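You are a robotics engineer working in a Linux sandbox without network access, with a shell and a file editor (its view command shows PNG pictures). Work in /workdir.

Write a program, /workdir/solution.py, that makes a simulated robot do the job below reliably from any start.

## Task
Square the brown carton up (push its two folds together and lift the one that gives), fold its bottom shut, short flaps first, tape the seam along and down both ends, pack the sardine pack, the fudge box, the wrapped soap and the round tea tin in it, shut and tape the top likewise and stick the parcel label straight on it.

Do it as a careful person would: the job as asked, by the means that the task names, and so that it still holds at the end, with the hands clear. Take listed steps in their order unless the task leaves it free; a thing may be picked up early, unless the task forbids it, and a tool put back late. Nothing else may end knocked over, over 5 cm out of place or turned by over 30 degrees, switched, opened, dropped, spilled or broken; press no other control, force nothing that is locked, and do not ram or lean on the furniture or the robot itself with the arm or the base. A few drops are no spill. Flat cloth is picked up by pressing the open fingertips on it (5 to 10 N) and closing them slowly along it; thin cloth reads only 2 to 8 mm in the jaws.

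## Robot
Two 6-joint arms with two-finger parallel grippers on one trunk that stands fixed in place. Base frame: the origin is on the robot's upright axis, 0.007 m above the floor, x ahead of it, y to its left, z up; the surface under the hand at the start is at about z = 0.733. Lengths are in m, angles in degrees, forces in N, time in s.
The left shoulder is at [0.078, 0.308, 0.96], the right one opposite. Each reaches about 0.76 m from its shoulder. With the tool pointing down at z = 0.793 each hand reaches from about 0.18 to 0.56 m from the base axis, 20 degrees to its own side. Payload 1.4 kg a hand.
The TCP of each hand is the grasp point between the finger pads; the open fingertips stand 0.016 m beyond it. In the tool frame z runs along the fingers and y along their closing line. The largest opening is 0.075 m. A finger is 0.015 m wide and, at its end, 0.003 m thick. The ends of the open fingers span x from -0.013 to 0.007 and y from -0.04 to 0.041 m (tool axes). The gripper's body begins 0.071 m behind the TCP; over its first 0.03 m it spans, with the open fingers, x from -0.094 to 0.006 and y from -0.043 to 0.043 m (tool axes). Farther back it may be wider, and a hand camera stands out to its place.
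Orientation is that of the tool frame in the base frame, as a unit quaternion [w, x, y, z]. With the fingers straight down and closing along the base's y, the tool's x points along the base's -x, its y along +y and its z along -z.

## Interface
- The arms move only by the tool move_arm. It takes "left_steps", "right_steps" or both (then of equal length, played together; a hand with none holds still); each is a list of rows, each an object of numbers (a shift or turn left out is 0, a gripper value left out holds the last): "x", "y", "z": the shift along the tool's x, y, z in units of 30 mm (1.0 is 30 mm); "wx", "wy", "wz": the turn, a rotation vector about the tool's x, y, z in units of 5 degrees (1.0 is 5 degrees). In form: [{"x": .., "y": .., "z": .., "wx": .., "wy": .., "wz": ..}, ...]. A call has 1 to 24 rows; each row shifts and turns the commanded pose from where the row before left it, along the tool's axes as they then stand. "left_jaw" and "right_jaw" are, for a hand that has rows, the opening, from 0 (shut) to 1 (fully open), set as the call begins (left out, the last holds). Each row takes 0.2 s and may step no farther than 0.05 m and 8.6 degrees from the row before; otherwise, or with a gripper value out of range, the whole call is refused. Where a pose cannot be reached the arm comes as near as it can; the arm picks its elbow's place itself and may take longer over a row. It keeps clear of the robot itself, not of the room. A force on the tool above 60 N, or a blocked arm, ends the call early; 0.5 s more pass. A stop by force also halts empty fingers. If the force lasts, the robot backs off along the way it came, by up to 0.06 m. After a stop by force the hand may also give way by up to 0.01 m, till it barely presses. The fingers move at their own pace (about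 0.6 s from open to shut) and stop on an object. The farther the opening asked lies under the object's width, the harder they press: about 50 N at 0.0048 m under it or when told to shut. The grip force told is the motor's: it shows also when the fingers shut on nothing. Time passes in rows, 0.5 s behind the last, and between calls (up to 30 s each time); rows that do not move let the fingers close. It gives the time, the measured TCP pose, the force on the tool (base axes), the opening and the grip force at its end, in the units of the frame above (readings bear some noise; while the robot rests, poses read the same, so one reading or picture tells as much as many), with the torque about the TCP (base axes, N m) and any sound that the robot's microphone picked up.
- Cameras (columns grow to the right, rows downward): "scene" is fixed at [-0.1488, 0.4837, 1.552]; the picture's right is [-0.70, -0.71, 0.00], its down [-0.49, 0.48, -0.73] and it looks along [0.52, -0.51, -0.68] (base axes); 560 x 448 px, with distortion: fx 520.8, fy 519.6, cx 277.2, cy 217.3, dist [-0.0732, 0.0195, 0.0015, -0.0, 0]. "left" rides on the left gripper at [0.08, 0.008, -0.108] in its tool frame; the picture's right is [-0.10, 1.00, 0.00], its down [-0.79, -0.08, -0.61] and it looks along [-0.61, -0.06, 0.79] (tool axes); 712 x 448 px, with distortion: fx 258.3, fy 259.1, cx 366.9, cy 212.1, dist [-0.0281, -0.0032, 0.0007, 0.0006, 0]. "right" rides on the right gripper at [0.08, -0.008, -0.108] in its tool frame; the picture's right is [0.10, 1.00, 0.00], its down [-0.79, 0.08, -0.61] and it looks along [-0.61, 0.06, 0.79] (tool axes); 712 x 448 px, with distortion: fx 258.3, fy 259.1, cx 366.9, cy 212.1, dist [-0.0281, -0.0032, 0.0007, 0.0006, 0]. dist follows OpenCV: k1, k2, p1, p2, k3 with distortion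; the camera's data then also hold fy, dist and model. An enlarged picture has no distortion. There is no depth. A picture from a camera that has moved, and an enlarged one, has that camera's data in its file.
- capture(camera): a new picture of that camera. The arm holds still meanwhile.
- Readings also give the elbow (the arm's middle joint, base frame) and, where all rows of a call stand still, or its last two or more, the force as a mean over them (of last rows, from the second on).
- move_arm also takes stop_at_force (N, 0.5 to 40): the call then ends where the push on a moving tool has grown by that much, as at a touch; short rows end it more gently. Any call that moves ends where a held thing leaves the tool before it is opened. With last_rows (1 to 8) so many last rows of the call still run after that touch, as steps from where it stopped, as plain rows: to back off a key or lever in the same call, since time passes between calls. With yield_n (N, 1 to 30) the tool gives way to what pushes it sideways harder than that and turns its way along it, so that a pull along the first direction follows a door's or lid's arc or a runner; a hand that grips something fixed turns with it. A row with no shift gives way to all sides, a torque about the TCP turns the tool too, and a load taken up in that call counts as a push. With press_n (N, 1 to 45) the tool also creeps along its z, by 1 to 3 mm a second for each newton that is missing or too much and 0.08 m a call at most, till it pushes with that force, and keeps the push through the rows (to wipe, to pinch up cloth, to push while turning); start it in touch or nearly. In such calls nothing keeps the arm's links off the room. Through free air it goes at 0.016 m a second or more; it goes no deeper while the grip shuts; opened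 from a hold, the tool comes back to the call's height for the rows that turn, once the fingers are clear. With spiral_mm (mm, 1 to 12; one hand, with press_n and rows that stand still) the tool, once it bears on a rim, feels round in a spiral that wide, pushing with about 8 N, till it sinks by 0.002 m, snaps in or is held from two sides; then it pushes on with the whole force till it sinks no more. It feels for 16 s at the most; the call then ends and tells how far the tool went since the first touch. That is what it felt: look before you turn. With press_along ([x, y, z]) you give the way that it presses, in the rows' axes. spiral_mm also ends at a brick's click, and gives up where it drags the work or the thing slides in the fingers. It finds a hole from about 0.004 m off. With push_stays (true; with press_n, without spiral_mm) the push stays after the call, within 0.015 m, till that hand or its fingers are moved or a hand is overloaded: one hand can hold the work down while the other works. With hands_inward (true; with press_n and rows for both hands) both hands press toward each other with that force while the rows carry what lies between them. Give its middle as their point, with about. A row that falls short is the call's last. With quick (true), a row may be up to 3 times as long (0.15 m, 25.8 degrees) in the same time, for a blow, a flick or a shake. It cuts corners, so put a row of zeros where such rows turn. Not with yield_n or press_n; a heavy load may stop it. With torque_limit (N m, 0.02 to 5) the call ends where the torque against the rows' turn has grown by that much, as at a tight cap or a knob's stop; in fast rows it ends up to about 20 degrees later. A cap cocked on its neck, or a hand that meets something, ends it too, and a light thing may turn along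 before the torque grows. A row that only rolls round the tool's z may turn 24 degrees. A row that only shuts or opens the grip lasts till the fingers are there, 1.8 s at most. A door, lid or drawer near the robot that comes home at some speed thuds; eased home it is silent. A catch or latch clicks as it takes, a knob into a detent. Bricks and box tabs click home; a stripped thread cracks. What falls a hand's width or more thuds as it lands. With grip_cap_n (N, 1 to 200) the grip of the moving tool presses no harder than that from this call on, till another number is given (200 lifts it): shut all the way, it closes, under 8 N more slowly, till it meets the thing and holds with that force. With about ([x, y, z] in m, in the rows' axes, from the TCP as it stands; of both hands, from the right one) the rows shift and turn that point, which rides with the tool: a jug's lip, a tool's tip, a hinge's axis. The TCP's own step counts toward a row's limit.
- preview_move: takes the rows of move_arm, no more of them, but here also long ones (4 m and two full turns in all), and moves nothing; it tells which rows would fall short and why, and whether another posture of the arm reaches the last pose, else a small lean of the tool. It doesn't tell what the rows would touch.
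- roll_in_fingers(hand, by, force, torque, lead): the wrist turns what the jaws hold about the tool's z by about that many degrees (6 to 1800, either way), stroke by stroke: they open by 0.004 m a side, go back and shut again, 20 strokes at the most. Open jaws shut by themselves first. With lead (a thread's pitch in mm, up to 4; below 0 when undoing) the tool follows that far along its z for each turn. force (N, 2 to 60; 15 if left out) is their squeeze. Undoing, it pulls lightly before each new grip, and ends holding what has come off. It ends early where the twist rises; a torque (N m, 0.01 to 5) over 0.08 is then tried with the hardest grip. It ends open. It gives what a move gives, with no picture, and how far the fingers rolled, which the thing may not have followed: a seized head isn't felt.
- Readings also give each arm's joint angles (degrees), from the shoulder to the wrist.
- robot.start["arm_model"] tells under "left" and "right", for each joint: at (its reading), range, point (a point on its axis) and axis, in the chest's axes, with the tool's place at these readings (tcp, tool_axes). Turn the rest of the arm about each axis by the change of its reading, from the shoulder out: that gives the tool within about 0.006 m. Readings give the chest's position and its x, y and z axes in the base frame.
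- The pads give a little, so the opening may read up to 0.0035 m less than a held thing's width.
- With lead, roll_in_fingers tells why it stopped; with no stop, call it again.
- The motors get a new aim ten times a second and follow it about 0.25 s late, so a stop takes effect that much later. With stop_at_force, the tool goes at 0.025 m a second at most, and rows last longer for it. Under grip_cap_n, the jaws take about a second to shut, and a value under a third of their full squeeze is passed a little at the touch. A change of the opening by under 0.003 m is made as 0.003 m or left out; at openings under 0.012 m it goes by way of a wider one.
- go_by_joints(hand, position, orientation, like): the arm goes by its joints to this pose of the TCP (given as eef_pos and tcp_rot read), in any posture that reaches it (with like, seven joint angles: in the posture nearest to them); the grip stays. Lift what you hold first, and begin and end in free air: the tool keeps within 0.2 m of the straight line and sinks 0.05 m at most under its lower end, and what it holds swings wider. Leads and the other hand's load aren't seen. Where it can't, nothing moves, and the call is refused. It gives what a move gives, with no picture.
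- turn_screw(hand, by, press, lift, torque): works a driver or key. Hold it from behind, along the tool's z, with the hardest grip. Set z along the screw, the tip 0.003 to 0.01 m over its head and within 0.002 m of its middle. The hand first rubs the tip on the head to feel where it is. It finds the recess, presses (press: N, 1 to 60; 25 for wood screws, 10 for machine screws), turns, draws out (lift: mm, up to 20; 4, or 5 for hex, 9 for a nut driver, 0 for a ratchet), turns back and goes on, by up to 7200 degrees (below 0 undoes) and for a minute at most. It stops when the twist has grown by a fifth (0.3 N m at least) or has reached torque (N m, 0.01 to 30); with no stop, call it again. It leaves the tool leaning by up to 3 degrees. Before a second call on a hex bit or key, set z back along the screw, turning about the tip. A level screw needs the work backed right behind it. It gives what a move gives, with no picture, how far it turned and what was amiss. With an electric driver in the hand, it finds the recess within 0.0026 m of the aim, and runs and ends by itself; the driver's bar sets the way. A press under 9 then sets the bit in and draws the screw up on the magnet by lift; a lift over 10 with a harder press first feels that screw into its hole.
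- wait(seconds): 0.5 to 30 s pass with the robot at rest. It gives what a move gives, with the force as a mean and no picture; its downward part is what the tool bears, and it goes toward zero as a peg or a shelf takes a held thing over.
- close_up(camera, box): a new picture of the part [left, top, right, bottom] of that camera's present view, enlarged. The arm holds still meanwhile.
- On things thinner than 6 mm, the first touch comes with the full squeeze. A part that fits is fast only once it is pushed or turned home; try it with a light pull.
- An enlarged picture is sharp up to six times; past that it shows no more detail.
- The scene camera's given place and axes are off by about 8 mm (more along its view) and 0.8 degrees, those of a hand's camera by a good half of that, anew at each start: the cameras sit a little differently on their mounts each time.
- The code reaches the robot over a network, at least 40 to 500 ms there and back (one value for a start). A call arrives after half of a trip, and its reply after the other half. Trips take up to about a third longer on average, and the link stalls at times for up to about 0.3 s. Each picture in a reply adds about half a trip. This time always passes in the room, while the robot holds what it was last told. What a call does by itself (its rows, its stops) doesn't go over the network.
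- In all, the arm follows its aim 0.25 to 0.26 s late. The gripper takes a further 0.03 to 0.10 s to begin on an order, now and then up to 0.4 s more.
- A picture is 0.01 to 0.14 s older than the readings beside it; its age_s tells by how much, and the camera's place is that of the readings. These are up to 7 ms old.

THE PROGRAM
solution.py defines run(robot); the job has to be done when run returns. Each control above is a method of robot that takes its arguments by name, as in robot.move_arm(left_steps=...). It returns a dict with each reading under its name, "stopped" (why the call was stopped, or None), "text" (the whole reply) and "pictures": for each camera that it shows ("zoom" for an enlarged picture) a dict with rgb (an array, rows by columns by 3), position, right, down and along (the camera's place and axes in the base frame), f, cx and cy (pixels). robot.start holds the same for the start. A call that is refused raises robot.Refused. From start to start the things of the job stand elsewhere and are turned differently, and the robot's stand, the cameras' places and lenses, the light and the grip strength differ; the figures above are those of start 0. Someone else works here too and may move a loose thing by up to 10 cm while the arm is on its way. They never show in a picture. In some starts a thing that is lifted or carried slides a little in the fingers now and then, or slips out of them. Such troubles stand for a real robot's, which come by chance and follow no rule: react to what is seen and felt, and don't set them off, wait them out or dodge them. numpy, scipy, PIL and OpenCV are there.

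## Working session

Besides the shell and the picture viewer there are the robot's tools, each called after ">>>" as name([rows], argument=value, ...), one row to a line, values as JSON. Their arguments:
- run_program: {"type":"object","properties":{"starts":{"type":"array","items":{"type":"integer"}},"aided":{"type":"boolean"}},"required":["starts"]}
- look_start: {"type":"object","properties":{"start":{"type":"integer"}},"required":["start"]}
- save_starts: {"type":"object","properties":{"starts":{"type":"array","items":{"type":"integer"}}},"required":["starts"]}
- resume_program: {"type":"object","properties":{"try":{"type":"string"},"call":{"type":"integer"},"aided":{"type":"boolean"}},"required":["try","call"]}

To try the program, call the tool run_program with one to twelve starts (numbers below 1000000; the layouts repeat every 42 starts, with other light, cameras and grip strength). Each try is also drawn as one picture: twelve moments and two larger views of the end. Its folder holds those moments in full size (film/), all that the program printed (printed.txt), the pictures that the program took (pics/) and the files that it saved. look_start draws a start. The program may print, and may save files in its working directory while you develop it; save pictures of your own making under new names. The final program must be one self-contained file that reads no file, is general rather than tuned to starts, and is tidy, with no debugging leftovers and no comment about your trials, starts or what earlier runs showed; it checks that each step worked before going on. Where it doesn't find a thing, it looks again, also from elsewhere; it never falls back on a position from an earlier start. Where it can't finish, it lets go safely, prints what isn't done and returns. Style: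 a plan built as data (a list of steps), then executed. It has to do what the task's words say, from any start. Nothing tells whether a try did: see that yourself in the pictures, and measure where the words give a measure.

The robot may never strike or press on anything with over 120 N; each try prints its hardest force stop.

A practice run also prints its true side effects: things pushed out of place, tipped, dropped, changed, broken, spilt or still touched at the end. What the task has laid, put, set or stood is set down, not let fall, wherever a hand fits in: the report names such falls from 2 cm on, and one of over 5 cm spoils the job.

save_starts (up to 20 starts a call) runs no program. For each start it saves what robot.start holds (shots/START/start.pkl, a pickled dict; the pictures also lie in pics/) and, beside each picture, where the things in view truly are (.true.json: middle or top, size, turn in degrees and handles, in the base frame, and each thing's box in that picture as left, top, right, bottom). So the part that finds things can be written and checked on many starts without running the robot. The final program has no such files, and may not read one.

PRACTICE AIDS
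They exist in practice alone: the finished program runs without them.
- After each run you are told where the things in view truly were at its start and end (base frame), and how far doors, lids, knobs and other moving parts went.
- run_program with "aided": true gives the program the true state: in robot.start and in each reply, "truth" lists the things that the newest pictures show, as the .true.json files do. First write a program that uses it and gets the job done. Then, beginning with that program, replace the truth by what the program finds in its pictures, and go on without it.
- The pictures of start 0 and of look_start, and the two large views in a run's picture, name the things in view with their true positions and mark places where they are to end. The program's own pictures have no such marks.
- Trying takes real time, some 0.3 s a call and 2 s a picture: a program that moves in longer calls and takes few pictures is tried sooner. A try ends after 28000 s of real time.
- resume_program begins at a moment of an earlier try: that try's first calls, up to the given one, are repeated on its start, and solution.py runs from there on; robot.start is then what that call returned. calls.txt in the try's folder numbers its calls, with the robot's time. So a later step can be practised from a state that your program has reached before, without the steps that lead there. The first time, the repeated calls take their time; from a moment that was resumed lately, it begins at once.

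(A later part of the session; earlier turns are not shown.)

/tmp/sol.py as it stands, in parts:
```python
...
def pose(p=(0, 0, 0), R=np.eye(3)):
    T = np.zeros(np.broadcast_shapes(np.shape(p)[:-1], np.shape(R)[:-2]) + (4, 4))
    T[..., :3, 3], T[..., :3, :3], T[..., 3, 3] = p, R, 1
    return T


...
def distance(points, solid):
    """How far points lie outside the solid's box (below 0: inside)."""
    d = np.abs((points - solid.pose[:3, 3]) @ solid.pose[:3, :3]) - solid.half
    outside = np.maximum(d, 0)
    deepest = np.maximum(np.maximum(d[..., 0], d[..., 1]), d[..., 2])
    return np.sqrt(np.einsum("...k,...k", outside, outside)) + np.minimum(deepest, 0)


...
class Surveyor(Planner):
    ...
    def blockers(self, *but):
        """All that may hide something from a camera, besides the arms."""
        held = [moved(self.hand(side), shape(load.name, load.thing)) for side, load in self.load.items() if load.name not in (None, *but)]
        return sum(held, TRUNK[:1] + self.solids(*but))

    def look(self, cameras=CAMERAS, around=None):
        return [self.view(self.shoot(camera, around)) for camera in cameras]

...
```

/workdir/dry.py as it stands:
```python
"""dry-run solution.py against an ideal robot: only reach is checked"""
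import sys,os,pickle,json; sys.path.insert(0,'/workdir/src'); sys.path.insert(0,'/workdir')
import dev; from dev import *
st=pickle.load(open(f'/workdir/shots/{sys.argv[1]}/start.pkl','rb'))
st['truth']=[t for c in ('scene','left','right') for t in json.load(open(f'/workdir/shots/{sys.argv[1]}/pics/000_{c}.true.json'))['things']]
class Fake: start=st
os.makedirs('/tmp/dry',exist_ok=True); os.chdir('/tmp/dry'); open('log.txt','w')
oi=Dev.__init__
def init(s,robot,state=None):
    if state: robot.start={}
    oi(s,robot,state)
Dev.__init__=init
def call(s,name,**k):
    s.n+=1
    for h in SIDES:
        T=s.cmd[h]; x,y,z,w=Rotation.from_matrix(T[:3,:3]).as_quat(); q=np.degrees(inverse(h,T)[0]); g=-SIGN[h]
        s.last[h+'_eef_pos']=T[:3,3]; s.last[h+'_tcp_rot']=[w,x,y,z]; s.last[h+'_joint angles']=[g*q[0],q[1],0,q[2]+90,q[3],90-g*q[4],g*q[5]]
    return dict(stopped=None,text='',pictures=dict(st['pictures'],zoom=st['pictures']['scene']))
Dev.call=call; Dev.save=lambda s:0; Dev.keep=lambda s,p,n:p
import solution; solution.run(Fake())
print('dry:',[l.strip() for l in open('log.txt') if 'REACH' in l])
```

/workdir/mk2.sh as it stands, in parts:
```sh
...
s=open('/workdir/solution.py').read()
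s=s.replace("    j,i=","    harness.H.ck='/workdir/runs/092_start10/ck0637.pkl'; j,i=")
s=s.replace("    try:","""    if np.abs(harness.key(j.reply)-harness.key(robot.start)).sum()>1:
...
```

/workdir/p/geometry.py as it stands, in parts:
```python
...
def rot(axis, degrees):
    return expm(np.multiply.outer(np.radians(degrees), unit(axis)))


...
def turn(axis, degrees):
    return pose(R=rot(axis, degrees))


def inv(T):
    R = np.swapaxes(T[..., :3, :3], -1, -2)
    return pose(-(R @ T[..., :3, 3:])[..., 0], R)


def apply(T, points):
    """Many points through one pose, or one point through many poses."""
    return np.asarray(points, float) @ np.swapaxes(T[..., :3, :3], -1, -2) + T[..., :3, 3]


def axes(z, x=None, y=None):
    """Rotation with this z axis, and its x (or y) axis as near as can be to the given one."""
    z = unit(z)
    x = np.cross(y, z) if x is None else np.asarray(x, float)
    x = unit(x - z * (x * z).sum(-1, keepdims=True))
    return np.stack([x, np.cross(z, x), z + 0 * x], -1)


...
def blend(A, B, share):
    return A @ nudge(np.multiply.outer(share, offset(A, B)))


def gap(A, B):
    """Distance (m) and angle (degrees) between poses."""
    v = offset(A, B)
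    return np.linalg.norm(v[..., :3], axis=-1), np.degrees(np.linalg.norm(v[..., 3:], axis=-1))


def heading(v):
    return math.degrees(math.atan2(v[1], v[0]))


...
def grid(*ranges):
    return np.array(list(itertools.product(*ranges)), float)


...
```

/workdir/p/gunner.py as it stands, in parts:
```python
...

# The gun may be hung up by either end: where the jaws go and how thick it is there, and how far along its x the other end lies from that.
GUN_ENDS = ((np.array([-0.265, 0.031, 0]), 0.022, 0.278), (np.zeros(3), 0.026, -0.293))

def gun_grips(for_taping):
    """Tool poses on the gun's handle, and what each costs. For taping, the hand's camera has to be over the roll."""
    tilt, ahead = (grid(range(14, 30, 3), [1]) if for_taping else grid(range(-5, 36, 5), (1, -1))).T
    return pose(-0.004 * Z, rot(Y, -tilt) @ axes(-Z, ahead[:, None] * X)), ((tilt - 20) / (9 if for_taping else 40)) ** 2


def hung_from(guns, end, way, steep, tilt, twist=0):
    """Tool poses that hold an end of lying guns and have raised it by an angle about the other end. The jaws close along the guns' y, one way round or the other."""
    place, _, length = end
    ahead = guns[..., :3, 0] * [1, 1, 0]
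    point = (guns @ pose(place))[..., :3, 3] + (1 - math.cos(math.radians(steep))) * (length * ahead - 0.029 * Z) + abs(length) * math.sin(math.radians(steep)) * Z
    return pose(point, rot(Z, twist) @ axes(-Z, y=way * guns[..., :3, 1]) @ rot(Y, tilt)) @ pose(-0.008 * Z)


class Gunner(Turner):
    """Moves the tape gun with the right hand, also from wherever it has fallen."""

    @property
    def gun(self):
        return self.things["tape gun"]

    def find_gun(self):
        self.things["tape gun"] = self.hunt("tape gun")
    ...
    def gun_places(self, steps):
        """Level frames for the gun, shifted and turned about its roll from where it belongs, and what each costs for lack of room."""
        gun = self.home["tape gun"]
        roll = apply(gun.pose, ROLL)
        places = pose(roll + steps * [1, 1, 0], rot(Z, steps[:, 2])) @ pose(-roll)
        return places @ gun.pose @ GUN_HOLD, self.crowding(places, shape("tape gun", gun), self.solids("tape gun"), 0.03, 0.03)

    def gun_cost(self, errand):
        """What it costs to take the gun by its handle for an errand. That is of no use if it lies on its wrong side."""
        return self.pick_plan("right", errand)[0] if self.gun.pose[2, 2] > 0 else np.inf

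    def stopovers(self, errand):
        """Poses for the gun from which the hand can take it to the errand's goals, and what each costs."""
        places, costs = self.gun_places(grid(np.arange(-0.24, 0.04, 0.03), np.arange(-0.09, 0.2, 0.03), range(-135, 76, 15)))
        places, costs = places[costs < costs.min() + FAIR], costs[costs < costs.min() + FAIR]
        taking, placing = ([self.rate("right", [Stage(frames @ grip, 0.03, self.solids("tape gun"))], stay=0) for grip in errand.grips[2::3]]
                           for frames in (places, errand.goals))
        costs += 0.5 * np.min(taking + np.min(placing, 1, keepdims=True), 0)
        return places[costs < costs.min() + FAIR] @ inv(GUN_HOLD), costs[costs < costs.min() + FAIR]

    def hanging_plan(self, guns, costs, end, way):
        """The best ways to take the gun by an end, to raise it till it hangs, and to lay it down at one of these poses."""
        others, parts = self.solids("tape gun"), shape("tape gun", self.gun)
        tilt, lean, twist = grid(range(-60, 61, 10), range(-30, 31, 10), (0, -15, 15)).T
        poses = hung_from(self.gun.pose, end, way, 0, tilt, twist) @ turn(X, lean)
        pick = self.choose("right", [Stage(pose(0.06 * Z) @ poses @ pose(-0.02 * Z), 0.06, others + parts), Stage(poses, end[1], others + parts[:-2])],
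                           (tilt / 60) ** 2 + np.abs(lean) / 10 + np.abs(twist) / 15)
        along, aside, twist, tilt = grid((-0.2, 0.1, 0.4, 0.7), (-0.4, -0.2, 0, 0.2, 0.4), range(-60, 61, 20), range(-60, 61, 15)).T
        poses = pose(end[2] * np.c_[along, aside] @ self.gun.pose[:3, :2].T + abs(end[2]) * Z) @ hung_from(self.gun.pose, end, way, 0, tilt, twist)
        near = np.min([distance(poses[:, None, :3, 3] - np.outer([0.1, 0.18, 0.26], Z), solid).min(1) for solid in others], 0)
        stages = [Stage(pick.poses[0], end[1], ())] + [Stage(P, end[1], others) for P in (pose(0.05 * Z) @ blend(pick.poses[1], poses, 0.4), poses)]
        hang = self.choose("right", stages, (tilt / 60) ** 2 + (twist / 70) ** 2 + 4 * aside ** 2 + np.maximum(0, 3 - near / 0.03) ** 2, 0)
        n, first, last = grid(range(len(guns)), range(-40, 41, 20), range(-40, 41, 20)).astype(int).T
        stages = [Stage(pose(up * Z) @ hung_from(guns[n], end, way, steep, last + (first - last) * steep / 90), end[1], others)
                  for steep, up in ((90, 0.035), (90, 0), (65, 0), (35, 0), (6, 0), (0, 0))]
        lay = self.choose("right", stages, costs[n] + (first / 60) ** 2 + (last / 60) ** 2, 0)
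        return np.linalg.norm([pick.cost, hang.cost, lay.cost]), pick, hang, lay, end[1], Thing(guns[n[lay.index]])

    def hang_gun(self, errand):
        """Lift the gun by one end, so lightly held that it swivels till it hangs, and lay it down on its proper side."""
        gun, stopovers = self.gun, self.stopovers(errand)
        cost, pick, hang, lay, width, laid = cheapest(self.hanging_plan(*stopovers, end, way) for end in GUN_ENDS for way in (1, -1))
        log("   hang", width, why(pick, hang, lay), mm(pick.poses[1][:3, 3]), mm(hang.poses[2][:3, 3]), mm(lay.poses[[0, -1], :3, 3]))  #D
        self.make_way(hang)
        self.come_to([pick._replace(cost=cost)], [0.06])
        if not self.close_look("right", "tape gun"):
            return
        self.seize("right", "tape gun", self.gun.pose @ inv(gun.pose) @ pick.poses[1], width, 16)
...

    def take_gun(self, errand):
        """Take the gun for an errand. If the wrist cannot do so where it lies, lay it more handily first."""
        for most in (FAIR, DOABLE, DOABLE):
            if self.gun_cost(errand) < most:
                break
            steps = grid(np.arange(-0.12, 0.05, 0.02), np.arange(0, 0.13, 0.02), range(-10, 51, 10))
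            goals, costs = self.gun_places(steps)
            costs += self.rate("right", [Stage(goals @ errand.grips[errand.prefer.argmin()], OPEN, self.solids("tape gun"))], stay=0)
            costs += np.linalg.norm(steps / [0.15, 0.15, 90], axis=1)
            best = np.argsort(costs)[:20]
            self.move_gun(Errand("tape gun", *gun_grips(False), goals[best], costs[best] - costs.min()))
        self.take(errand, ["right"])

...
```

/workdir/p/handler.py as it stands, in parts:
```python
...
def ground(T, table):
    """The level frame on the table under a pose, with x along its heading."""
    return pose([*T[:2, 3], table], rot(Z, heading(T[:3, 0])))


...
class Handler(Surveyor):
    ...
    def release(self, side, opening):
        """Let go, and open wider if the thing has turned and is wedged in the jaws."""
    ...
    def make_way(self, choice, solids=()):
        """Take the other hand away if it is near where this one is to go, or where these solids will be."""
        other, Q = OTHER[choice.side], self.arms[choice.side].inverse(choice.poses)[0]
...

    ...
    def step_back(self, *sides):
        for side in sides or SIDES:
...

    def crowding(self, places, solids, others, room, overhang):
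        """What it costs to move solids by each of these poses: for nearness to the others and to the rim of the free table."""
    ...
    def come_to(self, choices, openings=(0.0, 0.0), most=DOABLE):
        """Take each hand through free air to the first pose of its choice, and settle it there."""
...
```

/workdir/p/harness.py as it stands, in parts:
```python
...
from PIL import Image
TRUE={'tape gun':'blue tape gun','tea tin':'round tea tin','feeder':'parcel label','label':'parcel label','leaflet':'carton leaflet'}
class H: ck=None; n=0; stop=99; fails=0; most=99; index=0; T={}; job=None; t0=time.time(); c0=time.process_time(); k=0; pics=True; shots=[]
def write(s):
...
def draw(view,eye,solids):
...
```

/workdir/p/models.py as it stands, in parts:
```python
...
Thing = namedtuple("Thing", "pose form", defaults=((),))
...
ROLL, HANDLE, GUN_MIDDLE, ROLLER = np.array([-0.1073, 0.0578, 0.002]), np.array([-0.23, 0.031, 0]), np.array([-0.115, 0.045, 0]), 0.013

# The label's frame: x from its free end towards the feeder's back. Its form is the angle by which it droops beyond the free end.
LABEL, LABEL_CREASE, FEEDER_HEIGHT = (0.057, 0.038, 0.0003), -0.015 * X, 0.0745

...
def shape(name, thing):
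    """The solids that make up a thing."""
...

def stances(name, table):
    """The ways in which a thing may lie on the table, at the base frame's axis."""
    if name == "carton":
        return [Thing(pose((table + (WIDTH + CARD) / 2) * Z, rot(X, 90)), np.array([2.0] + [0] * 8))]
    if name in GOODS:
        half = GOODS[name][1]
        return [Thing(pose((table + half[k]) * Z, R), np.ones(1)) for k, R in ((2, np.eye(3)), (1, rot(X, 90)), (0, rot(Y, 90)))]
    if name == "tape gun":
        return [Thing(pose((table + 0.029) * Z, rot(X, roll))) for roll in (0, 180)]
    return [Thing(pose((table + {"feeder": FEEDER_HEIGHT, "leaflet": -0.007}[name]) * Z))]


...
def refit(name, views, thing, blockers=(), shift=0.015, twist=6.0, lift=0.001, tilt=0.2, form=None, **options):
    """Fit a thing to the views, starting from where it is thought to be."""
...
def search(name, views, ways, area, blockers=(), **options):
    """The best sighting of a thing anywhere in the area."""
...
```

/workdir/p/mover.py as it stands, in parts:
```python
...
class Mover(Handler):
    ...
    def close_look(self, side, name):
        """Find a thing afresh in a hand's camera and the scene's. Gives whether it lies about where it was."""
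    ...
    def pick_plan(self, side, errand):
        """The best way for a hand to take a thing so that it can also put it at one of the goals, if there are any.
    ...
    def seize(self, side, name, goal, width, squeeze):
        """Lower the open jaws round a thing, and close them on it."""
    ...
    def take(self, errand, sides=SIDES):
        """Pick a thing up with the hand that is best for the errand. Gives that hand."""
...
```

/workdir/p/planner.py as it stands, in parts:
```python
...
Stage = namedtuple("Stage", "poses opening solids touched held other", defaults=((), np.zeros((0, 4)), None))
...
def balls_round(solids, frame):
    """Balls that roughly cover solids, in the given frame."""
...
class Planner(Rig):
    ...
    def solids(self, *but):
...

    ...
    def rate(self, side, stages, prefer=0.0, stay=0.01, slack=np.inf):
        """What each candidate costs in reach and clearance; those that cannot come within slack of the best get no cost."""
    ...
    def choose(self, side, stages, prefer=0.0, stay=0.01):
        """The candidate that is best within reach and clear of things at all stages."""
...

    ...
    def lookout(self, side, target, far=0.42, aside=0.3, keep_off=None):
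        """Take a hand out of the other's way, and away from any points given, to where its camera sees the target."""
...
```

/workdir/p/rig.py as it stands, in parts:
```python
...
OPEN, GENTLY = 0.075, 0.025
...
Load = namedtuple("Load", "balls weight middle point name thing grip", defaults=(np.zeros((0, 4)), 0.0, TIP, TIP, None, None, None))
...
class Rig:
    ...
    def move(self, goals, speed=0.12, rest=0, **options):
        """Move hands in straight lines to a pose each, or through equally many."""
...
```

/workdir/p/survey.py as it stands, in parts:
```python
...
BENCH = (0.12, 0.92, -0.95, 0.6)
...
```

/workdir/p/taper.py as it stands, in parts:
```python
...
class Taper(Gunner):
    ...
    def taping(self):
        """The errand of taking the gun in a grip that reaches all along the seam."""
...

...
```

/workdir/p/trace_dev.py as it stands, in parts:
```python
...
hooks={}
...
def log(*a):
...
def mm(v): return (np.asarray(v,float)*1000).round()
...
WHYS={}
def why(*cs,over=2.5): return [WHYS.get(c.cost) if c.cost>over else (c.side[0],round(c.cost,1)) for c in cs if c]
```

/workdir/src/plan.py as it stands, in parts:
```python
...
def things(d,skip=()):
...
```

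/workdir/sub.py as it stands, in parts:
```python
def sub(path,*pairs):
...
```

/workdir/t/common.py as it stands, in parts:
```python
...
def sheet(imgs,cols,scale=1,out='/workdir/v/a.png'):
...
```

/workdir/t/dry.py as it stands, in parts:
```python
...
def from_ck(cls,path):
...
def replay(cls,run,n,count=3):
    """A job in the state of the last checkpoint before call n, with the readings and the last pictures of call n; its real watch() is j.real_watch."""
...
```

```bash
cd /workdir/t; ls ../runs/103_start10/shot* | tr '\n' ' '; ls ../runs/104_start10/shot* | tr '\n' ' '; cat dry.py | head -90
```

```text
../runs/103_start10/shot686.pkl ../runs/103_start10/shot687.pkl ../runs/103_start10/shot688.pkl ../runs/103_start10/shot690.pkl ../runs/103_start10/shot691.pkl ../runs/103_start10/shot693.pkl ../runs/103_start10/shot694.pkl ../runs/103_start10/shot698.pkl ../runs/103_start10/shot699.pkl ../runs/103_start10/shot712.pkl ../runs/103_start10/shot713.pkl ../runs/103_start10/shot714.pkl ../runs/103_start10/shot716.pkl ../runs/103_start10/shot717.pkl ../runs/103_start10/shot719.pkl ../runs/103_start10/shot720.pkl ../runs/103_start10/shot722.pkl ../runs/103_start10/shot723.pkl ../runs/103_start10/shot725.pkl ../runs/103_start10/shot726.pkl ../runs/103_start10/shot729.pkl ../runs/103_start10/shot730.pkl ../runs/103_start10/shot732.pkl ../runs/103_start10/shot733.pkl ../runs/103_start10/shot735.pkl ../runs/103_start10/shot736.pkl ../runs/103_start10/shot738.pkl ../runs/103_start10/shot739.pkl ../runs/103_start10/shot741.pkl ../runs/103_start10/shot742.pkl ../runs/103_start10/shot752.pkl ../runs/103_start10/shot753.pkl ../runs/103_start10/shot754.pkl ../runs/103_start10/shot756.pkl ../runs/103_start10/shot757.pkl ../runs/103_start10/shot759.pkl ../runs/103_start10/shot760.pkl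 ../runs/103_start10/shot762.pkl ../runs/103_start10/shot763.pkl ../runs/103_start10/shot765.pkl ../runs/103_start10/shot766.pkl ../runs/104_start10/shot691.pkl ../runs/104_start10/shot692.pkl ../runs/104_start10/shot693.pkl ../runs/104_start10/shot695.pkl ../runs/104_start10/shot696.pkl ../runs/104_start10/shot700.pkl ../runs/104_start10/shot701.pkl ../runs/104_start10/shot703.pkl ../runs/104_start10/shot704.pkl ../runs/104_start10/shot719.pkl ../runs/104_start10/shot720.pkl ../runs/104_start10/shot721.pkl ../runs/104_start10/shot723.pkl ../runs/104_start10/shot724.pkl ../runs/104_start10/shot733.pkl ../runs/104_start10/shot734.pkl ../runs/104_start10/shot735.pkl ../runs/104_start10/shot737.pkl ../runs/104_start10/shot738.pkl from common import *
from survey import *
import copy
LAY=pickle.load(open('/workdir/t/lay.pkl','rb')); st=pickle.load(open('/workdir/shots/9/start.pkl','rb'))
def make(cls,n):
    class Fake:
        start=st; Refused=KeyError; t=0
        def move_arm(s,**k):
            s.t+=.7+.2*max([len(b) for a,b in k.items() if 'steps' in a]+[0]); r=dict(j.reply,stopped=None,text='',time=s.t)
            for h in SIDES:
                T=AS_READ[h].forward(j.aim[h]); r[h+'_eef_pos']=T[:3,3]; r[h+'_tcp_rot']=np.roll(Rotation.from_matrix(T[:3,:3]).as_quat(),1)
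                if h+'_jaw' in k: r[h+'_grip_width']=max(k[h+'_jaw']*.075,getattr(j,'fake_width',.003))
            return r
        wait=move_arm
    class Dry(cls):
        def shoot(s,*a,**k): pass
        look=shoot
        def watch(s,*g,**k):
            if g: s.things['carton']=g[0]
            return s.carton
        def close_look(s,side,name): j.fake_width=2*GOODS[name][1][1] if name in GOODS else .022; return True
        def review(s): pass
        def check_held(s,side): pass
        def pinch(s,*a): j.fake_width=.003; cls.pinch(s,*a)
    j=Dry(Fake()); j.table,j.things=copy.deepcopy(LAY[n]); j.home=dict(j.things)
    feet=corners([s for s in j.solids() if s.colour]); j.free=cv2.convexHull(feet[feet[:,2]<j.table+.02,:2].astype(np.float32))[:,0].astype(float)
    j.step_back(); return j
def from_ck(cls,path):
    j=make(cls,3)
    with open('/workdir/runs/'+path,'rb') as f: pickle.load(f); d=pickle.load(f)[0]
    j.__dict__.update(d); return j
def replay(cls,run,n,count=3):
    """A job in the state of the last checkpoint before call n, with the readings and the last pictures of call n; its real watch() is j.real_watch."""
    import harness,os,types
    ck=[f for f in sorted(glob.glob(f'/workdir/runs/{run}/ck*.pkl')) if int(f[-8:-4])<=n][-1]
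    j=from_ck(cls,ck[14:]); shots=[]
    for k in range(n-count+1,n+1):
        d=pickle.load(open(f'/workdir/runs/{run}/shot{k:03d}.pkl','rb')); r=j.reply=d['last']; p=d['pic']
        cam=min(SIDES,key=lambda s:np.linalg.norm(np.array(r[s+'_eef_pos'])-p['position'])); cam=cam if np.linalg.norm(np.array(r[cam+'_eef_pos'])-p['position'])<.2 else 'scene'
        shots.append(j.snapshot(cam,p))
    j.restart(*SIDES); harness.H.T=d['T']; harness.H.job=j; j.true=harness.true_carton()
    j.look=lambda *a,**k:[j.view(s) for s in shots]; j.real_watch=types.MethodType(cls.watch,j); return j
```

```bash
cd /workdir/t; cat > gunflip.py <<'E'
from dry import *
from job import *
import harness,shutil
I=[]
for run,ns,As in (('104_start10',(696,701,704,724),(20,28,36,44)),('103_start10',(691,694,699,717),(-21,))):
    shutil.copy('/workdir/runs/092_start10/ck0637.pkl',f'/workdir/runs/{run}/ck0637.pkl')
    views=[]
    for n in ns:
        j=replay(Job,run,n,2); views+=j.look()
    os.remove(f'/workdir/runs/{run}/ck0637.pkl')
    t=harness.H.T['blue tape gun']; print(t)
    best=None
    for a in As:
        R=rot(Y,a)@rot(X,-90); T=Thing(pose((j.table+.053-(R@ROLL)[2])*Z,R))
        seen=search('tape gun',views[:2],[T],BENCH,j.blockers('tape gun')); print(' way',a,seen.score)
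        if best is None or seen.score>best.score: best=seen
    seen=refit('tape gun',views[:6],best.thing,j.blockers('tape gun'),tilt=6,lift=.006); G=seen.thing.pose; L=inv(ground(G,j.table))@G
    print(run,seen.score,mm(L[:3,3]),Rotation.from_matrix(L[:3,:3]).as_euler('xyz',degrees=True).round(1))
    I+=[draw(views[1],seen.fit.eyes[1],shape('tape gun',seen.thing))[100:348,250:]]
    I+=[draw(views[k],seen.fit.eyes[k],shape('tape gun',seen.thing))[100:348,200:510] for k in (0,2)]
sheet(I,3,1.5)
E
sed -i '1i import os' gunflip.py; python3 gunflip.py; grep -n "def sheet" -A8 common.py
```

```text
{'name': 'blue tape gun', 'centre': [0.592, -0.401, 0.818], 'size': [0.307, 0.125, 0.058], 'yaw': 152.0, 'tilt': 90, 'foot_top_z': [0.695, 0.94], 'handles': [[0.66, -0.437, 0.874]], 'n': 716}
 way 20 0.6685353296551092
 way 28 0.6868088966291678
 way 36 0.5711250725599143
 way 44 0.4410091393966247
104_start10 0.7313374605360519 [ 0.  0. 63.] [-88.6  25.3   0. ]
{'name': 'blue tape gun', 'centre': [0.71, -0.385, 0.79], 'size': [0.307, 0.125, 0.058], 'yaw': 177.0, 'tilt': 90, 'foot_top_z': [0.676, 0.903], 'handles': [[0.803, -0.39, 0.772]], 'n': 709}
 way -21 0.6344788543038093
103_start10 0.5314181906527619 [  0.   0. 147.] [-91.3 -22.3   0. ]
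12:def sheet(imgs,cols,scale=1,out='/workdir/v/a.png'):
13-    imgs=[cv2.resize(i,None,fx=scale,fy=scale,interpolation=cv2.INTER_AREA if scale<1 else cv2.INTER_CUBIC) for i in imgs]
14-    h=max(i.shape[0] for i in imgs); w=max(i.shape[1] for i in imgs); S=np.zeros((h*(-(-len(imgs)//cols)),w*cols,3),np.uint8)
15-    for n,i in enumerate(imgs): S[n//cols*h:n//cols*h+i.shape[0],n%cols*w:n%cols*w+i.shape[1]]=i
16-    Image.fromarray(S).save(out)
17-def text(img,s): cv2.putText(img,s,(5,25),0,0.8,(255,255,255),2); return img
18-def lumps_of(last,cam): return [l for k in SIDES for l in arm_lumps(k,joints_from_reading(k,last[k+'_joint angles']),last[k+'_grip_width'],k==cam)]
19-def topview(things,extra=(),tag='',S=380):
20-    img=np.full((int(.9*S),int(1.4*S),3),245,np.uint8); px=lambda P:(np.c_[.48-P[:,1],.95-P[:,0]]*S).astype(np.int32)
```

View /workdir/v/a.png

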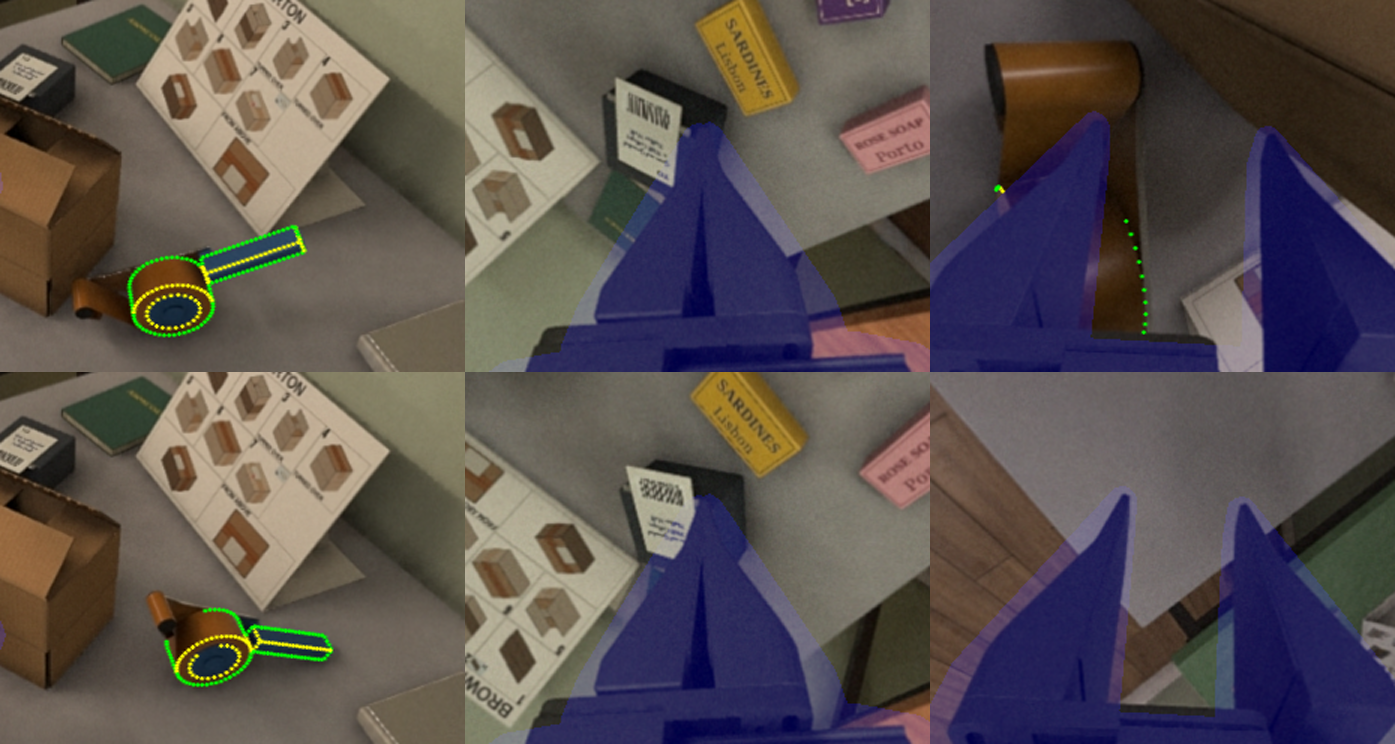

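```bash
cd /workdir; sed -n '1,140p' p/planner.py; grep -n "def move\|def creep\|def grip\|def ease" -A3 p/rig.py | cut -c1-200
```

```text
from rig import *

# ---------------------------------------------------------------- planning moves

# One moment of a move: a pose for each candidate, the jaws' opening, the solids to keep off,
# those that the fingertips may touch, balls that cover what is held, and the other arm's joints.
Stage = namedtuple("Stage", "poses opening solids touched held other", defaults=((), np.zeros((0, 4)), None))
Choice = namedtuple("Choice", "cost side poses index")

# A hand's tips, the corners of its body and its camera.
HAND_ENDS = np.vstack([[*TIP, 0], hand_parts(0)[2], hand_parts(0)[4][-1]])


def tool_turns():
    """An even spread of tool orientations, from level to straight down."""
    n = np.arange(160) + 0.5
    z = 0.05 - 1.05 * n / len(n)
    ways = np.c_[np.sqrt(1 - z * z) * np.cos(2.39996 * n), np.sqrt(1 - z * z) * np.sin(2.39996 * n), z]
    return (axes(ways, X)[:, None] @ rot(Z, np.arange(0, 360, 20))).reshape(-1, 3, 3)


ANY_TURN = tool_turns()


def tip_at(point, R):
    """Tool poses that put the fingertips at the point."""
    return pose(point - R @ TIP, R)


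def balls_round(solids, frame):
    """Balls that roughly cover solids, in the given frame."""
    balls = []
    for solid in moved(inv(frame), solids):
        r = max(min(solid.half), 0.008)
        inside = np.maximum(np.array(solid.half) - r, 0) * (1 if solid.sides == 4 else 0.8)
        centres = grid(*[np.linspace(-h, h, int(2 * h / (r + 0.025)) + 2) if h > 0.005 else [0] for h in inside])
        balls.append(np.c_[apply(solid.pose, centres), np.full(len(centres), r)])
    return np.concatenate(balls)


def viewpoints(side, target, distances, elevations):
    """Tool poses whose camera sees the target just beyond the fingertips."""
    far, around, down, roll = grid(distances, range(0, 360, 15), elevations, range(0, 360, 20)).T
    looking = rot(Z, around) @ rot(Y, down + 90)
    return pose(target - far[:, None] * looking[:, :, 2], looking @ rot(Z, roll) @ rot(X, -18)) @ inv(MOUNT[side])


def stacked(stages):
    return np.array(np.broadcast_arrays(*[np.reshape(stage.poses, (-1, 4, 4)) for stage in stages]))


def cheapest(choices):
    return min(choices, key=lambda choice: choice[0])


class Planner(Rig):
    """Knows where the things are, and finds postures and ways that keep off them."""

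    def __init__(self, robot):
        super().__init__(robot)
        self.table, self.things = 0.74, {}

    def solids(self, *but):
        return [solid for name, thing in self.things.items() if name not in but for solid in shape(name, thing)]

    def cramp(self, side, Q, stage, room=None):
        """How much each ball of the arm lacks of its clearance at each joint vector: 0 for nothing, 1 at a touch.

        The robot keeps clear of itself by its readings, so there has to be room by those, too."""
        hand = np.vstack(hand_parts(stage.opening) + [stage.held])
        (centres, radii), as_read = self.arms[side].balls(Q, hand), AS_READ[side].balls(Q - self.arms[side].offsets, hand)[0]
        behind = np.ones(len(radii))
        behind[:len(hand)] = np.r_[TIP[2] - hand[:len(hand) - len(stage.held), 2], np.full(len(stage.held), 0.009)]
        want = np.clip(0.3 * behind, 0.004, 0.022) if room is None else np.full(len(radii), room)
        firm = (behind > 0.01) | (room is not None)
        lack = np.maximum(1 - (centres[..., 2] - radii - self.table - 1.5 * (room or 0)) / want, 0) * firm
        lack = np.maximum(lack, 1.2 - (off_trunk(as_read, radii) - 0.4 * (room or 0) - self.wariness) / 0.024)
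        flat = centres.reshape(-1, len(radii), 3)
        middles = flat.mean(0)
        sweep = np.linalg.norm(flat - middles, axis=2).max(0) + radii + want
        for solids, counted in ((stage.solids, True), (stage.touched, firm)):
            for solid in solids:
                near = np.flatnonzero((distance(middles, solid) < sweep) & counted)
                if len(near):
                    lack[..., near] = np.maximum(lack[..., near], 1 - (distance(centres[..., near, :], solid) - radii[near]) / want[near])
        big = np.flatnonzero((radii > 0.0075) | (behind < 0.005))
        own = big[big < len(hand)]
        upper = carry(self.arms[side].frames(Q)[1], np.outer([0, 0.06, 0.12, 0.18], [0, 0, 1, 0]))
        for others, size in ((upper, 0.045), (SHOULDER[side] + POLE, 0.062)):
            apart = np.linalg.norm(centres[..., own, None, :] - others[..., None, :, :], axis=-1).min(-1) - radii[own] - size
            lack[..., own] = np.maximum(lack[..., own], 1.5 - (apart - self.wariness) / 0.03)
        if stage.other is not None:
            other = OTHER[side]
            theirs = np.vstack(hand_parts(self.opening(other)) + [self.load[other].balls])
            for mine, arm, q in ((centres, self.arms[other], stage.other), (as_read, AS_READ[other], stage.other - self.arms[other].offsets)):
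                others, sizes = arm.balls(q, theirs)
                mine, others = mine[..., big, :], np.vstack([others, SHOULDER[other] + POLE])
                reach, sizes = (r + 0.008 * (r > 0.033) for r in (radii[big], np.r_[sizes, [0.056] * len(POLE)]))
                apart = np.sqrt(np.maximum((mine ** 2).sum(-1)[..., None] + (others ** 2).sum(-1) - 2 * mine @ others.T, 0))
                lack[..., big] = np.maximum(lack[..., big], 1 - ((apart - sizes).min(-1) - reach - self.wariness) / (0.03 + min(room or 0, 0.03)))
        return lack

    def rate(self, side, stages, prefer=0.0, stay=0.01, slack=np.inf):
        """What each candidate costs in reach and clearance; those that cannot come within slack of the best get no cost."""
        Q, margin = self.arms[side].inverse(stacked(stages))
        margin = np.minimum(margin, 84 - np.degrees(np.abs(Q[..., 4]))).min(0)
        cost = prefer + 2 * np.maximum(0, 1 - margin / 20) ** 2 + (12 - margin) * (margin < 2) + stay * ((Q[0] - self.aim[side]) ** 2).sum(-1)
        cost = cost + 10 * (np.abs(np.diff(Q, axis=0)) > 2.2).any((0, 2))
        order, total = np.argsort(cost), np.full(len(cost), np.inf)
        for first in range(0, min(len(order), 1500), 150):
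            batch = order[first:first + 150]
            if first and cost[batch[0]] > min(total.min() + slack, cost.min() + 10):
                break
            lack = np.array([self.cramp(side, q[batch], stage).max(-1) for q, stage in zip(Q, stages)])
            total[batch] = cost[batch] + 4 * lack.max(0) ** 2
            if total[batch].min() == total.min():  #D
                n = total[batch].argmin()  #D
                self.why = (side, round(total.min(), 2), "margin", round(margin[batch[n]]), "lack", lack[:, n].round(1), "q", np.degrees(Q[0, batch[n]]).round())  #D
        return total

    def choose(self, side, stages, prefer=0.0, stay=0.01):
        """The candidate that is best within reach and clear of things at all stages."""
        total = self.rate(side, stages, prefer, stay, -0.2)
        WHYS[total.min()] = self.why  #D
        return Choice(total.min(), side, stacked(stages)[:, total.argmin()], total.argmin())

    def route(self, side, goal, stage):
        """Joint vectors, a row apart, along a smooth way to the goal that keeps off everything. A heavy load is kept low."""
        start, chance = self.aim[side], np.random.default_rng(int(10 * self.reply["time"]))

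        def ways(bows, count):
            u = (0.5 - 0.5 * np.cos(np.linspace(0, math.pi, count)))[:, None]
            return start + u * (goal - start) + np.hstack([9 * u * (1 - u) ** 3, 16 * (u - u * u) ** 2, 9 * u ** 3 * (1 - u)]) @ bows

        ends = self.cramp(side, np.array([start, goal]), stage, 0.03)
        ends = np.maximum(ends, np.minimum(0.3, ends.max(1, keepdims=True)))
        places = self.arms[side].forward(np.array([start, goal]))[:, :3, 3]

        def costs(bows):
            Q = ways(bows, 26)[:, 1:-1]
171:    def move(self, goals, speed=0.12, rest=0, **options):
172-        """Move hands in straight lines to a pose each, or through equally many."""
173-        ways = {side: np.array([self.arms[side].forward(self.aim[side]), *np.reshape(goal, (-1, 4, 4))]) for side, goal in goals.items()}
174-        steps = [gap(P[:-1], P[1:]) for P in ways.values()]
--
184:    def creep(self, goals, within=0.003, tries=3, most=12.0, loose=None, **options):
185-        """Move, then make up for what the hands lack, but not along the loose ways or beyond a force. True if they got there."""
186-        for left in range(tries)[::-1]:
187-            self.move(goals, **options)
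--
203:    def ease(self, *sides, **push):
204-        """Let hands stay where they are, with no strain left in the arms but the pushes given."""
205-        self.bias.update({side: np.zeros(6) for side in sides})
206-        self.play({side: np.array([self.joints(side)] * 3) for side in sides}, push)
--
213:    def grip(self, side, width, force=200):
214-        """Set the jaws and give the opening that they come to. Opening leaves the cap on their force as it is."""
215-        cap = {} if width else {"grip_cap_n": force}
216-        for _ in range(1 if force > 50 else 8):
```

```bash
cd /workdir; cp p/gunner.py snap/gunner_hang.py; cat > e1.py <<'E'
from sub import *
import re
s=open('p/gunner.py').read()
a=s.index('# The gun may be hung up'); b=s.index('def gun_grips')
s=s[:a]+'\n'+s[b:]
a=s.index('def hung_from'); b=s.index('class Gunner')
s=s[:a]+'''def gun_hauls(gun):
    """The ways to handle a fallen gun, the best first: tool poses on it, its width there, the height to carry it at,
    the stance in which to let it go and the one that it ends in.

    If it stands, it is taken by its roll and tipped over. On its wrong side, it is stood up. Else it is dragged by its roller."""
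    if abs(gun.pose[2, 2]) < 0.5:
        tilt, way = grid(range(-60, 61, 15), (1, -1)).T
        roll, pitch = max(GUN_STANCES, key=lambda stance: gun_stance(0, *stance)[2, :3] @ gun.pose[2, :3])
        grips = pose(ROLL * [1, 1, 0], axes(-gun.pose[2, :3] * [1, 1, 0], y=way[:, None] * Z) @ rot(Y, tilt)) @ pose(-0.028 * Z)
        return [(grips, 0.056, 0.02, (roll / 2, pitch), (0, pitch))]
    yaw, tilt = grid((-15, 0, 15, 165, 180, 195), range(-30, 31, 30)).T
    drag = pose(R=rot(Z, yaw) @ axes(-Z * np.sign(gun.pose[2, 2]), y=Y) @ rot(Y, tilt)) @ pose(-0.006 * Z), 2 * ROLLER, 0.003
    if gun.pose[2, 2] > 0:
        return [(*drag, (0, 0), (0, 0))]
    return [(GUN_HOLD @ turn(X, 180) @ gun_grips(False)[0], 0.022, 0.06, GUN_STANCES[2], GUN_STANCES[2]), (*drag, (180, 0), (180, 0))]


'''+s[b:]
a=s.index('    def gun_cost'); b=s.index('    def take_gun')
s=s[:a]+'''    def gun_cost(self, errand):
        """What it costs to take the gun by its handle for an errand. That is of no use unless it lies on its proper side."""
        return self.pick_plan("right", errand)[0] if self.gun.pose[2, 2] > 0.5 else np.inf

    def haul_plan(self, grips, width, rise, let_go, ends):
        """The best way to bring the gun nearer to its place with one of these grips, and its pose after that."""
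        gun, others = self.gun, self.solids("tape gun")
        here, home = (ground(thing.pose @ pose(ROLL), 0) for thing in (gun, self.home["tape gun"]))
        steps = grid(np.arange(-0.25, 0.11, 0.05), np.arange(-0.15, 0.16, 0.05), range(-120, 121, 20))
        spots = pose(here[:3, 3] + steps * [1, 1, 0], rot(Z, steps[:, 2]) @ here[:3, :3])
        goals, rests = (spots @ gun_stance(self.table, *stance) for stance in (let_go, ends))
        costs = np.array([1 / 0.15, 1 / 60]) @ gap(spots, home)
        for poses in (blend(gun.pose, goals, 0.33), blend(gun.pose, goals, 0.67), rests):
            costs += 0.3 * self.crowding(poses @ inv(gun.pose), shape("tape gun", gun), others, 0.03, 0.05)
        n, k = grid(np.argsort(costs)[:200], range(len(grips))).astype(int).T
        first, last, opening = gun.pose @ grips[k], goals[n] @ grips[k], min(OPEN, width + 0.03)
        carried = [first, *(pose(rise * Z) @ blend(first, last, part) for part in (0, 0.5, 1)), last, last @ pose(-0.07 * Z)]
        stages = [Stage(pose(0.05 * Z) @ first @ pose(-0.025 * Z), opening, self.solids())] + [Stage(poses, opening, others) for poses in carried]
        choice = self.choose("right", stages, 0.5 * (costs[n] - costs.min()) + 1 + first[:, 2, 2])
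        return choice, opening, rests[n[choice.index]]

    def haul_gun(self):
        """Bring a fallen gun one step nearer to lying as it should."""
        gun = self.gun
        for haul in gun_hauls(gun):
            choice, opening, rest = self.haul_plan(*haul)
            log("   haul", haul[1:], why(choice), mm(apply(rest, ROLL)), heading(rest[:3, 0]))  #D
            if choice.cost < 1.5 * FAIR:
                break
        self.make_way(choice)
        self.come_to([choice], [opening])
        if self.close_look("right", "tape gun"):
            self.seize("right", "tape gun", self.gun.pose @ inv(gun.pose) @ choice.poses[1], haul[1], SQUEEZE["tape gun"])
            self.load["right"] = Load(weight=GUN_WEIGHT * (haul[2] > 0.01), middle=apply(inv(choice.poses[1]) @ gun.pose, GUN_MIDDLE))
            self.move({"right": choice.poses[2:5]}, 0.07)
            self.move({"right": choice.poses[5]}, GENTLY)
            self.release("right", opening)
            self.things["tape gun"] = Thing(rest)
            self.move({"right": choice.poses[6]}, GENTLY)
            self.lookout("right", apply(rest, GUN_MIDDLE), 0.4, -1)
            self.close_look("right", "tape gun")

    def move_gun(self, errand):
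        """Lay the gun at one of the errand's goals. If it has fallen so that its handle is of no use, haul it round first."""
        for _ in range(5):
            if self.gun_cost(errand) < 2 * FAIR:
                break
            self.haul_gun()
        self.put(self.take(errand, ["right"]), errand)
        self.close_look("right", "tape gun")

'''+s[b:]
open('p/gunner.py','w').write(s)
sub('p/models.py',('''        return [Thing(pose((table + 0.029) * Z, rot(X, roll))) for roll in (0, 180)]''','''        return [Thing(gun_stance(table, *stance)) for stance in GUN_STANCES]'''),
('''def stances(name, table):''','''def gun_stance(table, roll, pitch):
    """The pose of the gun with its roll on the table, at the base frame's axis."""
    R = rot(X, roll) @ rot(Z, pitch)
    return pose((table + 0.029 * abs(R[2, 2]) + (0.053 + 0.005 * (0 < roll < 180)) * np.hypot(*R[2, :2])) * Z, R) @ pose(-ROLL * [1, 1, 0])


def stances(name, table):'''),
('''
# The label's frame''','''# It lies on either side, or stands on its roll and blade, its roll and handle, or its roller and handle: turns about its x and z.
GUN_STANCES = (0, 0), (180, 0), (-90, 25), (-90, -22), (90, 6)

# The label's frame'''))
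E
PYTHONPATH=. python3 e1.py; grep -n "^Load" -B3 -A2 p/rig.py | cut -c1-220; grep -n "def blend" -A8 p/geometry.py; grep -n "def gap" -A5 p/geometry.py; grep -n "def axes" -A8 p/geometry.py; cat t/hang.py; sed -n '/def lookout/,$p' p/planner.py
```

```text
12-
13-# What a hand carries, in the tool frame: balls that cover it, its weight and where that acts, and the point that it works with;
14-# then its name, the thing itself, and the tool's pose in its level frame.
15:Load = namedtuple("Load", "balls weight middle point name thing grip", defaults=(np.zeros((0, 4)), 0.0, TIP, TIP, None, None, None))
16-Shot = namedtuple("Shot", "camera picture joints openings")
17-
80:def blend(A, B, share):
81-    return A @ nudge(np.multiply.outer(share, offset(A, B)))
82-
83-
84-def gap(A, B):
85-    """Distance (m) and angle (degrees) between poses."""
86-    v = offset(A, B)
87-    return np.linalg.norm(v[..., :3], axis=-1), np.degrees(np.linalg.norm(v[..., 3:], axis=-1))
88-
84:def gap(A, B):
85-    """Distance (m) and angle (degrees) between poses."""
86-    v = offset(A, B)
87-    return np.linalg.norm(v[..., :3], axis=-1), np.degrees(np.linalg.norm(v[..., 3:], axis=-1))
88-
89-
61:def axes(z, x=None, y=None):
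62-    """Rotation with this z axis, and its x (or y) axis as near as can be to the given one."""
63-    z = unit(z)
64-    x = np.cross(y, z) if x is None else np.asarray(x, float)
65-    x = unit(x - z * (x * z).sum(-1, keepdims=True))
66-    return np.stack([x, np.cross(z, x), z + 0 * x], -1)
67-
68-
69-def nudge(v):
from dry import *
from job import *
import trace_dev
j=from_ck(Job,'099_start61/ck0577.pkl'); j.step_back()
steps = grid(np.arange(-0.12, 0.05, 0.02), np.arange(0, 0.13, 0.02), range(-10, 51, 10))
goals, costs = j.gun_places(steps); E=j.taping()
costs += j.rate("right", [Stage(goals @ E.grips[E.prefer.argmin()], OPEN, j.solids("tape gun"))], stay=0)+np.linalg.norm(steps / [0.15, 0.15, 90], axis=1)
best = np.argsort(costs)[:20]; A=Errand("tape gun", *gun_grips(False), goals[best], costs[best] - costs.min())
t=time.time(); S=j.stopovers(A); print(len(S[0]),time.time()-t); rng=np.random.default_rng(0); G=[j.gun.pose,pose([.553,-.473,j.table+.029],rot(Z,119)@rot(X,180))]
while len(G)<24:
    P=pose([rng.uniform(.42,.72),rng.uniform(-.68,-.25),j.table+.029],rot(Z,rng.uniform(0,360))@rot(X,180*rng.integers(2)))@pose(-GUN_MIDDLE)
    b=balls_round(shape('tape gun',Thing(P)),pose())
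    if min((distance(b[:,:3],s)-b[:,3]).min() for s in j.solids('tape gun'))>0: G.append(P)
for P in G:
    j.things['tape gun']=Thing(P); t=time.time()
    c=j.gun_cost(A); pl=[j.hanging_plan(*S,e,w) for e in GUN_ENDS for w in (1,-1)]
    print(mm(apply(P,GUN_MIDDLE)[:2]),round(heading(P[:3,0])),'flip' if P[2,2]<0 else '    ','rigid %.1f'%c,'hang',[tuple(round(min(x.cost,99),1) for x in p[1:4]) for p in pl],'best %.1f'%min(p[0] for p in pl),'%.1fs'%(time.time()-t))
    def lookout(self, side, target, far=0.42, aside=0.3, keep_off=None):
        """Take a hand out of the other's way, and away from any points given, to where its camera sees the target."""
        poses = viewpoints(side, target, far * np.array([0.7, 0.85, 1, 1.15, 1.3]), (35, 45, 55, 65, 75))
        eyes = (poses @ MOUNT[side])[:, :3, 3] - target
        prefer = (30 * (np.linalg.norm(eyes, axis=1) - far) ** 2 + 4 * (unit(eyes)[:, 2] - 0.75) ** 2
                  + 60 * np.maximum(0, aside - SIGN[side] * (poses[:, 1, 3] - target[1])) ** 2
                  + 200 * np.maximum(0, self.table + 0.24 - poses[:, 2, 3]) ** 2 + 200 * np.maximum(0, 0.15 - poses[:, 0, 3]) ** 2)
        Q, margin = self.arms[side].inverse(poses)
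        fair = margin > min(0, margin.max() - 5)
        poses, prefer = poses[fair], prefer[fair]
        parts = self.arms[side].balls(Q[fair], hand_parts(0)[3])[0] - target
        prefer += np.maximum(0, 1 - np.linalg.norm(np.cross(parts, unit(self.scene["position"] - target)), axis=2) / 0.2).mean(1) * 3
        if keep_off is not None:
            prefer += (np.maximum(0, 0.2 - self.nearness(side, Q[fair], keep_off)) / 0.04) ** 2
        stage = Stage(poses, OPEN, self.solids(), (), self.load[side].balls, self.joints(OTHER[side]))
        self.go(side, self.choose(side, [stage], prefer, 0.03).poses[0])
```

```bash
cd /workdir/t; cat > haul.py <<'E'
from dry import *
from job import *
import trace_dev
j=from_ck(Job,'099_start61/ck0577.pkl'); j.step_back()
steps = grid(np.arange(-0.12, 0.05, 0.02), np.arange(0, 0.13, 0.02), range(-10, 51, 10))
goals, costs = j.gun_places(steps); E=j.taping()
costs += j.rate("right", [Stage(goals @ E.grips[E.prefer.argmin()], OPEN, j.solids("tape gun"))], stay=0)+np.linalg.norm(steps / [0.15, 0.15, 90], axis=1)
best = np.argsort(costs)[:20]; A=Errand("tape gun", *gun_grips(False), goals[best], costs[best] - costs.min())
rng=np.random.default_rng(0); G=[j.gun.pose,pose([.553,-.473,j.table+.029],rot(Z,119)@rot(X,180)),pose([.56,-.385,0],rot(Z,152))@gun_stance(j.table,-90,25),pose([.68,-.385,0],rot(Z,177))@gun_stance(j.table,-90,-22)]
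while len(G)<24:
    P=pose([rng.uniform(.42,.72),rng.uniform(-.68,-.25),0],rot(Z,rng.uniform(0,360)))@gun_stance(j.table,*GUN_STANCES[rng.integers(5)])
    b=balls_round(shape('tape gun',Thing(P)),pose())
    if min((distance(b[:,:3],s)-b[:,3]).min() for s in j.solids('tape gun'))>0: G.append(P)
say=lambda P:'%s %d %s'%(mm(apply(P,ROLL)[:2]),heading(P[:3,0]),'flat' if P[2,2]>.5 else 'flip' if P[2,2]<-.5 else 'up')
print('home',say(j.home['tape gun'].pose))
for P in G:
    j.things['tape gun']=Thing(P); t=time.time(); s=say(P)
    for k in range(6):
        c=j.gun_cost(A)
        if c<6: s+=' OK %.1f'%c; break
        for h in gun_hauls(j.gun):
            ch,o,rest=j.haul_plan(*h); s+=' (%d %.1f)'%(h[1]*1000,ch.cost)
            if ch.cost<4.5: break
        if ch.cost>9: s+=' FAIL '+str(why(ch)); break
        j.things['tape gun']=Thing(rest); s+=' -> '+say(rest)
    print(s,'%.0fs'%(time.time()-t))
E
python3 haul.py 2>&1 | cut -c1-250
```

```text
home [ 455. -607.] -10 flat
[ 610. -344.] 136 flat (26 2.7) -> [ 560. -344.] 116 flat OK 4.4 0s
[ 656. -539.] 118 flip (22 107.3) (26 1.7) -> [ 406. -489.] -121 flip (22 1.0) -> [ 507. -588.] -61 up (56 0.2) -> [ 457. -588.] 3 flat OK 0.1 1s
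[ 559. -387.] 151 up (56 6.6) -> [ 459. -537.] -103 flat OK 0.1 0s
[ 680. -387.] 176 up (56 4.6) -> [ 580. -537.] 114 flat (26 2.4) -> [ 380. -537.] -125 flat OK 0.2 0s
[ 611. -564.] 14 flat OK 0.5 0s
[ 639. -604.] -49 flat OK 0.1 0s
[ 510. -496.] 10 up (56 0.3) -> [ 460. -596.] -4 flat OK 0.1 0s
[ 457. -392.] -127 flip (22 5.4) (26 0.4) -> [ 457. -542.] -87 flip (22 1.5) -> [ 509. -591.] -67 up (56 0.3) -> [ 459. -591.] -2 flat OK 0.1 1s
[ 628. -401.] -112 up (56 61.9) FAIL [('right', np.float64(61.91), 'margin', -29, 'lack', array([1.5, 0. , 0. , 0. , 0. , 0. , 0. ]), 'q', array([-15.,  72., -76.,  95.,  -1.,  97.]))] 0s
[ 513. -471.] -39 flat OK 1.1 0s
[ 529. -433.] 115 up (56 5.6) -> [ 479. -533.] 61 flat OK 1.2 0s
[ 598. -535.] 140 flip (22 97.5) (26 0.8) -> [ 398. -485.] -139 flip (22 1.5) -> [ 500. -584.] -59 up (56 0.2) -> [ 450. -584.] 5 flat OK 0.1 1s
[ 489. -414.] 30 up (56 0.2) -> [ 489. -564.] -3 flat OK 0.1 0s
[ 668. -341.] 86 up (56 89.4) FAIL [('right', np.float64(89.41), 'margin', -50, 'lack', array([0. , 0.8, 0.5, 0. , 0. , 0. , 0. ]), 'q', array([ -9.,  73., -76.,  94.,  -0.,  85.]))] 0s
[ 439. -537.] 54 up (56 0.3) -> [ 439. -587.] 0 flat OK 0.1 0s
[ 553. -337.] 83 up (56 18.8) FAIL [('right', np.float64(18.78), 'margin', -3, 'lack', array([0. , 0.3, 0.3, 0. , 0. , 0. , 0. ]), 'q', array([-13.,  62., -59.,  91.,  29., -97.]))] 0s
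[ 541. -595.] 32 flat OK 1.4 0s
[ 592. -551.] -118 up (56 72.0) FAIL [('right', np.float64(71.97), 'margin', -41, 'lack', array([0., 0., 0., 0., 0., 0., 0.]), 'q', array([-30.,  72., -76.,  95.,  -1.,  88.]))] 0s
[ 703. -523.] 37 flat (26 115.4) FAIL [('right', np.float64(115.44), 'margin', -64, 'lack', array([0. , 1. , 0.9, 0. , 0. , 0. , 0. ]), 'q', array([-23.,  83., -76.,  62.,  20., 138.]))] 0s
[ 569. -496.] -136 up (56 2.0) -> [ 469. -596.] -170 flat (26 0.6) -> [ 469. -596.] -110 flat OK 0.0 0s
[ 571. -452.] -77 up (56 0.6) -> [ 471. -602.] -59 flat OK 0.0 0s
[ 542. -364.] -103 up (56 2.1) -> [ 442. -514.] 142 flat (26 2.6) -> [ 442. -564.] -137 flat OK 0.4 1s
[ 710. -674.] -49 flat (26 121.7) FAIL [('right', np.float64(121.68), 'margin', -69, 'lack', array([0., 0., 0., 0., 0., 0., 0.]), 'q', array([-37.,  83., -76.,  53.,   1., 177.]))] 0s
[ 707. -618.] -9 up (56 1.3) -> [ 457. -518.] 16 flat OK 0.1 0s
```

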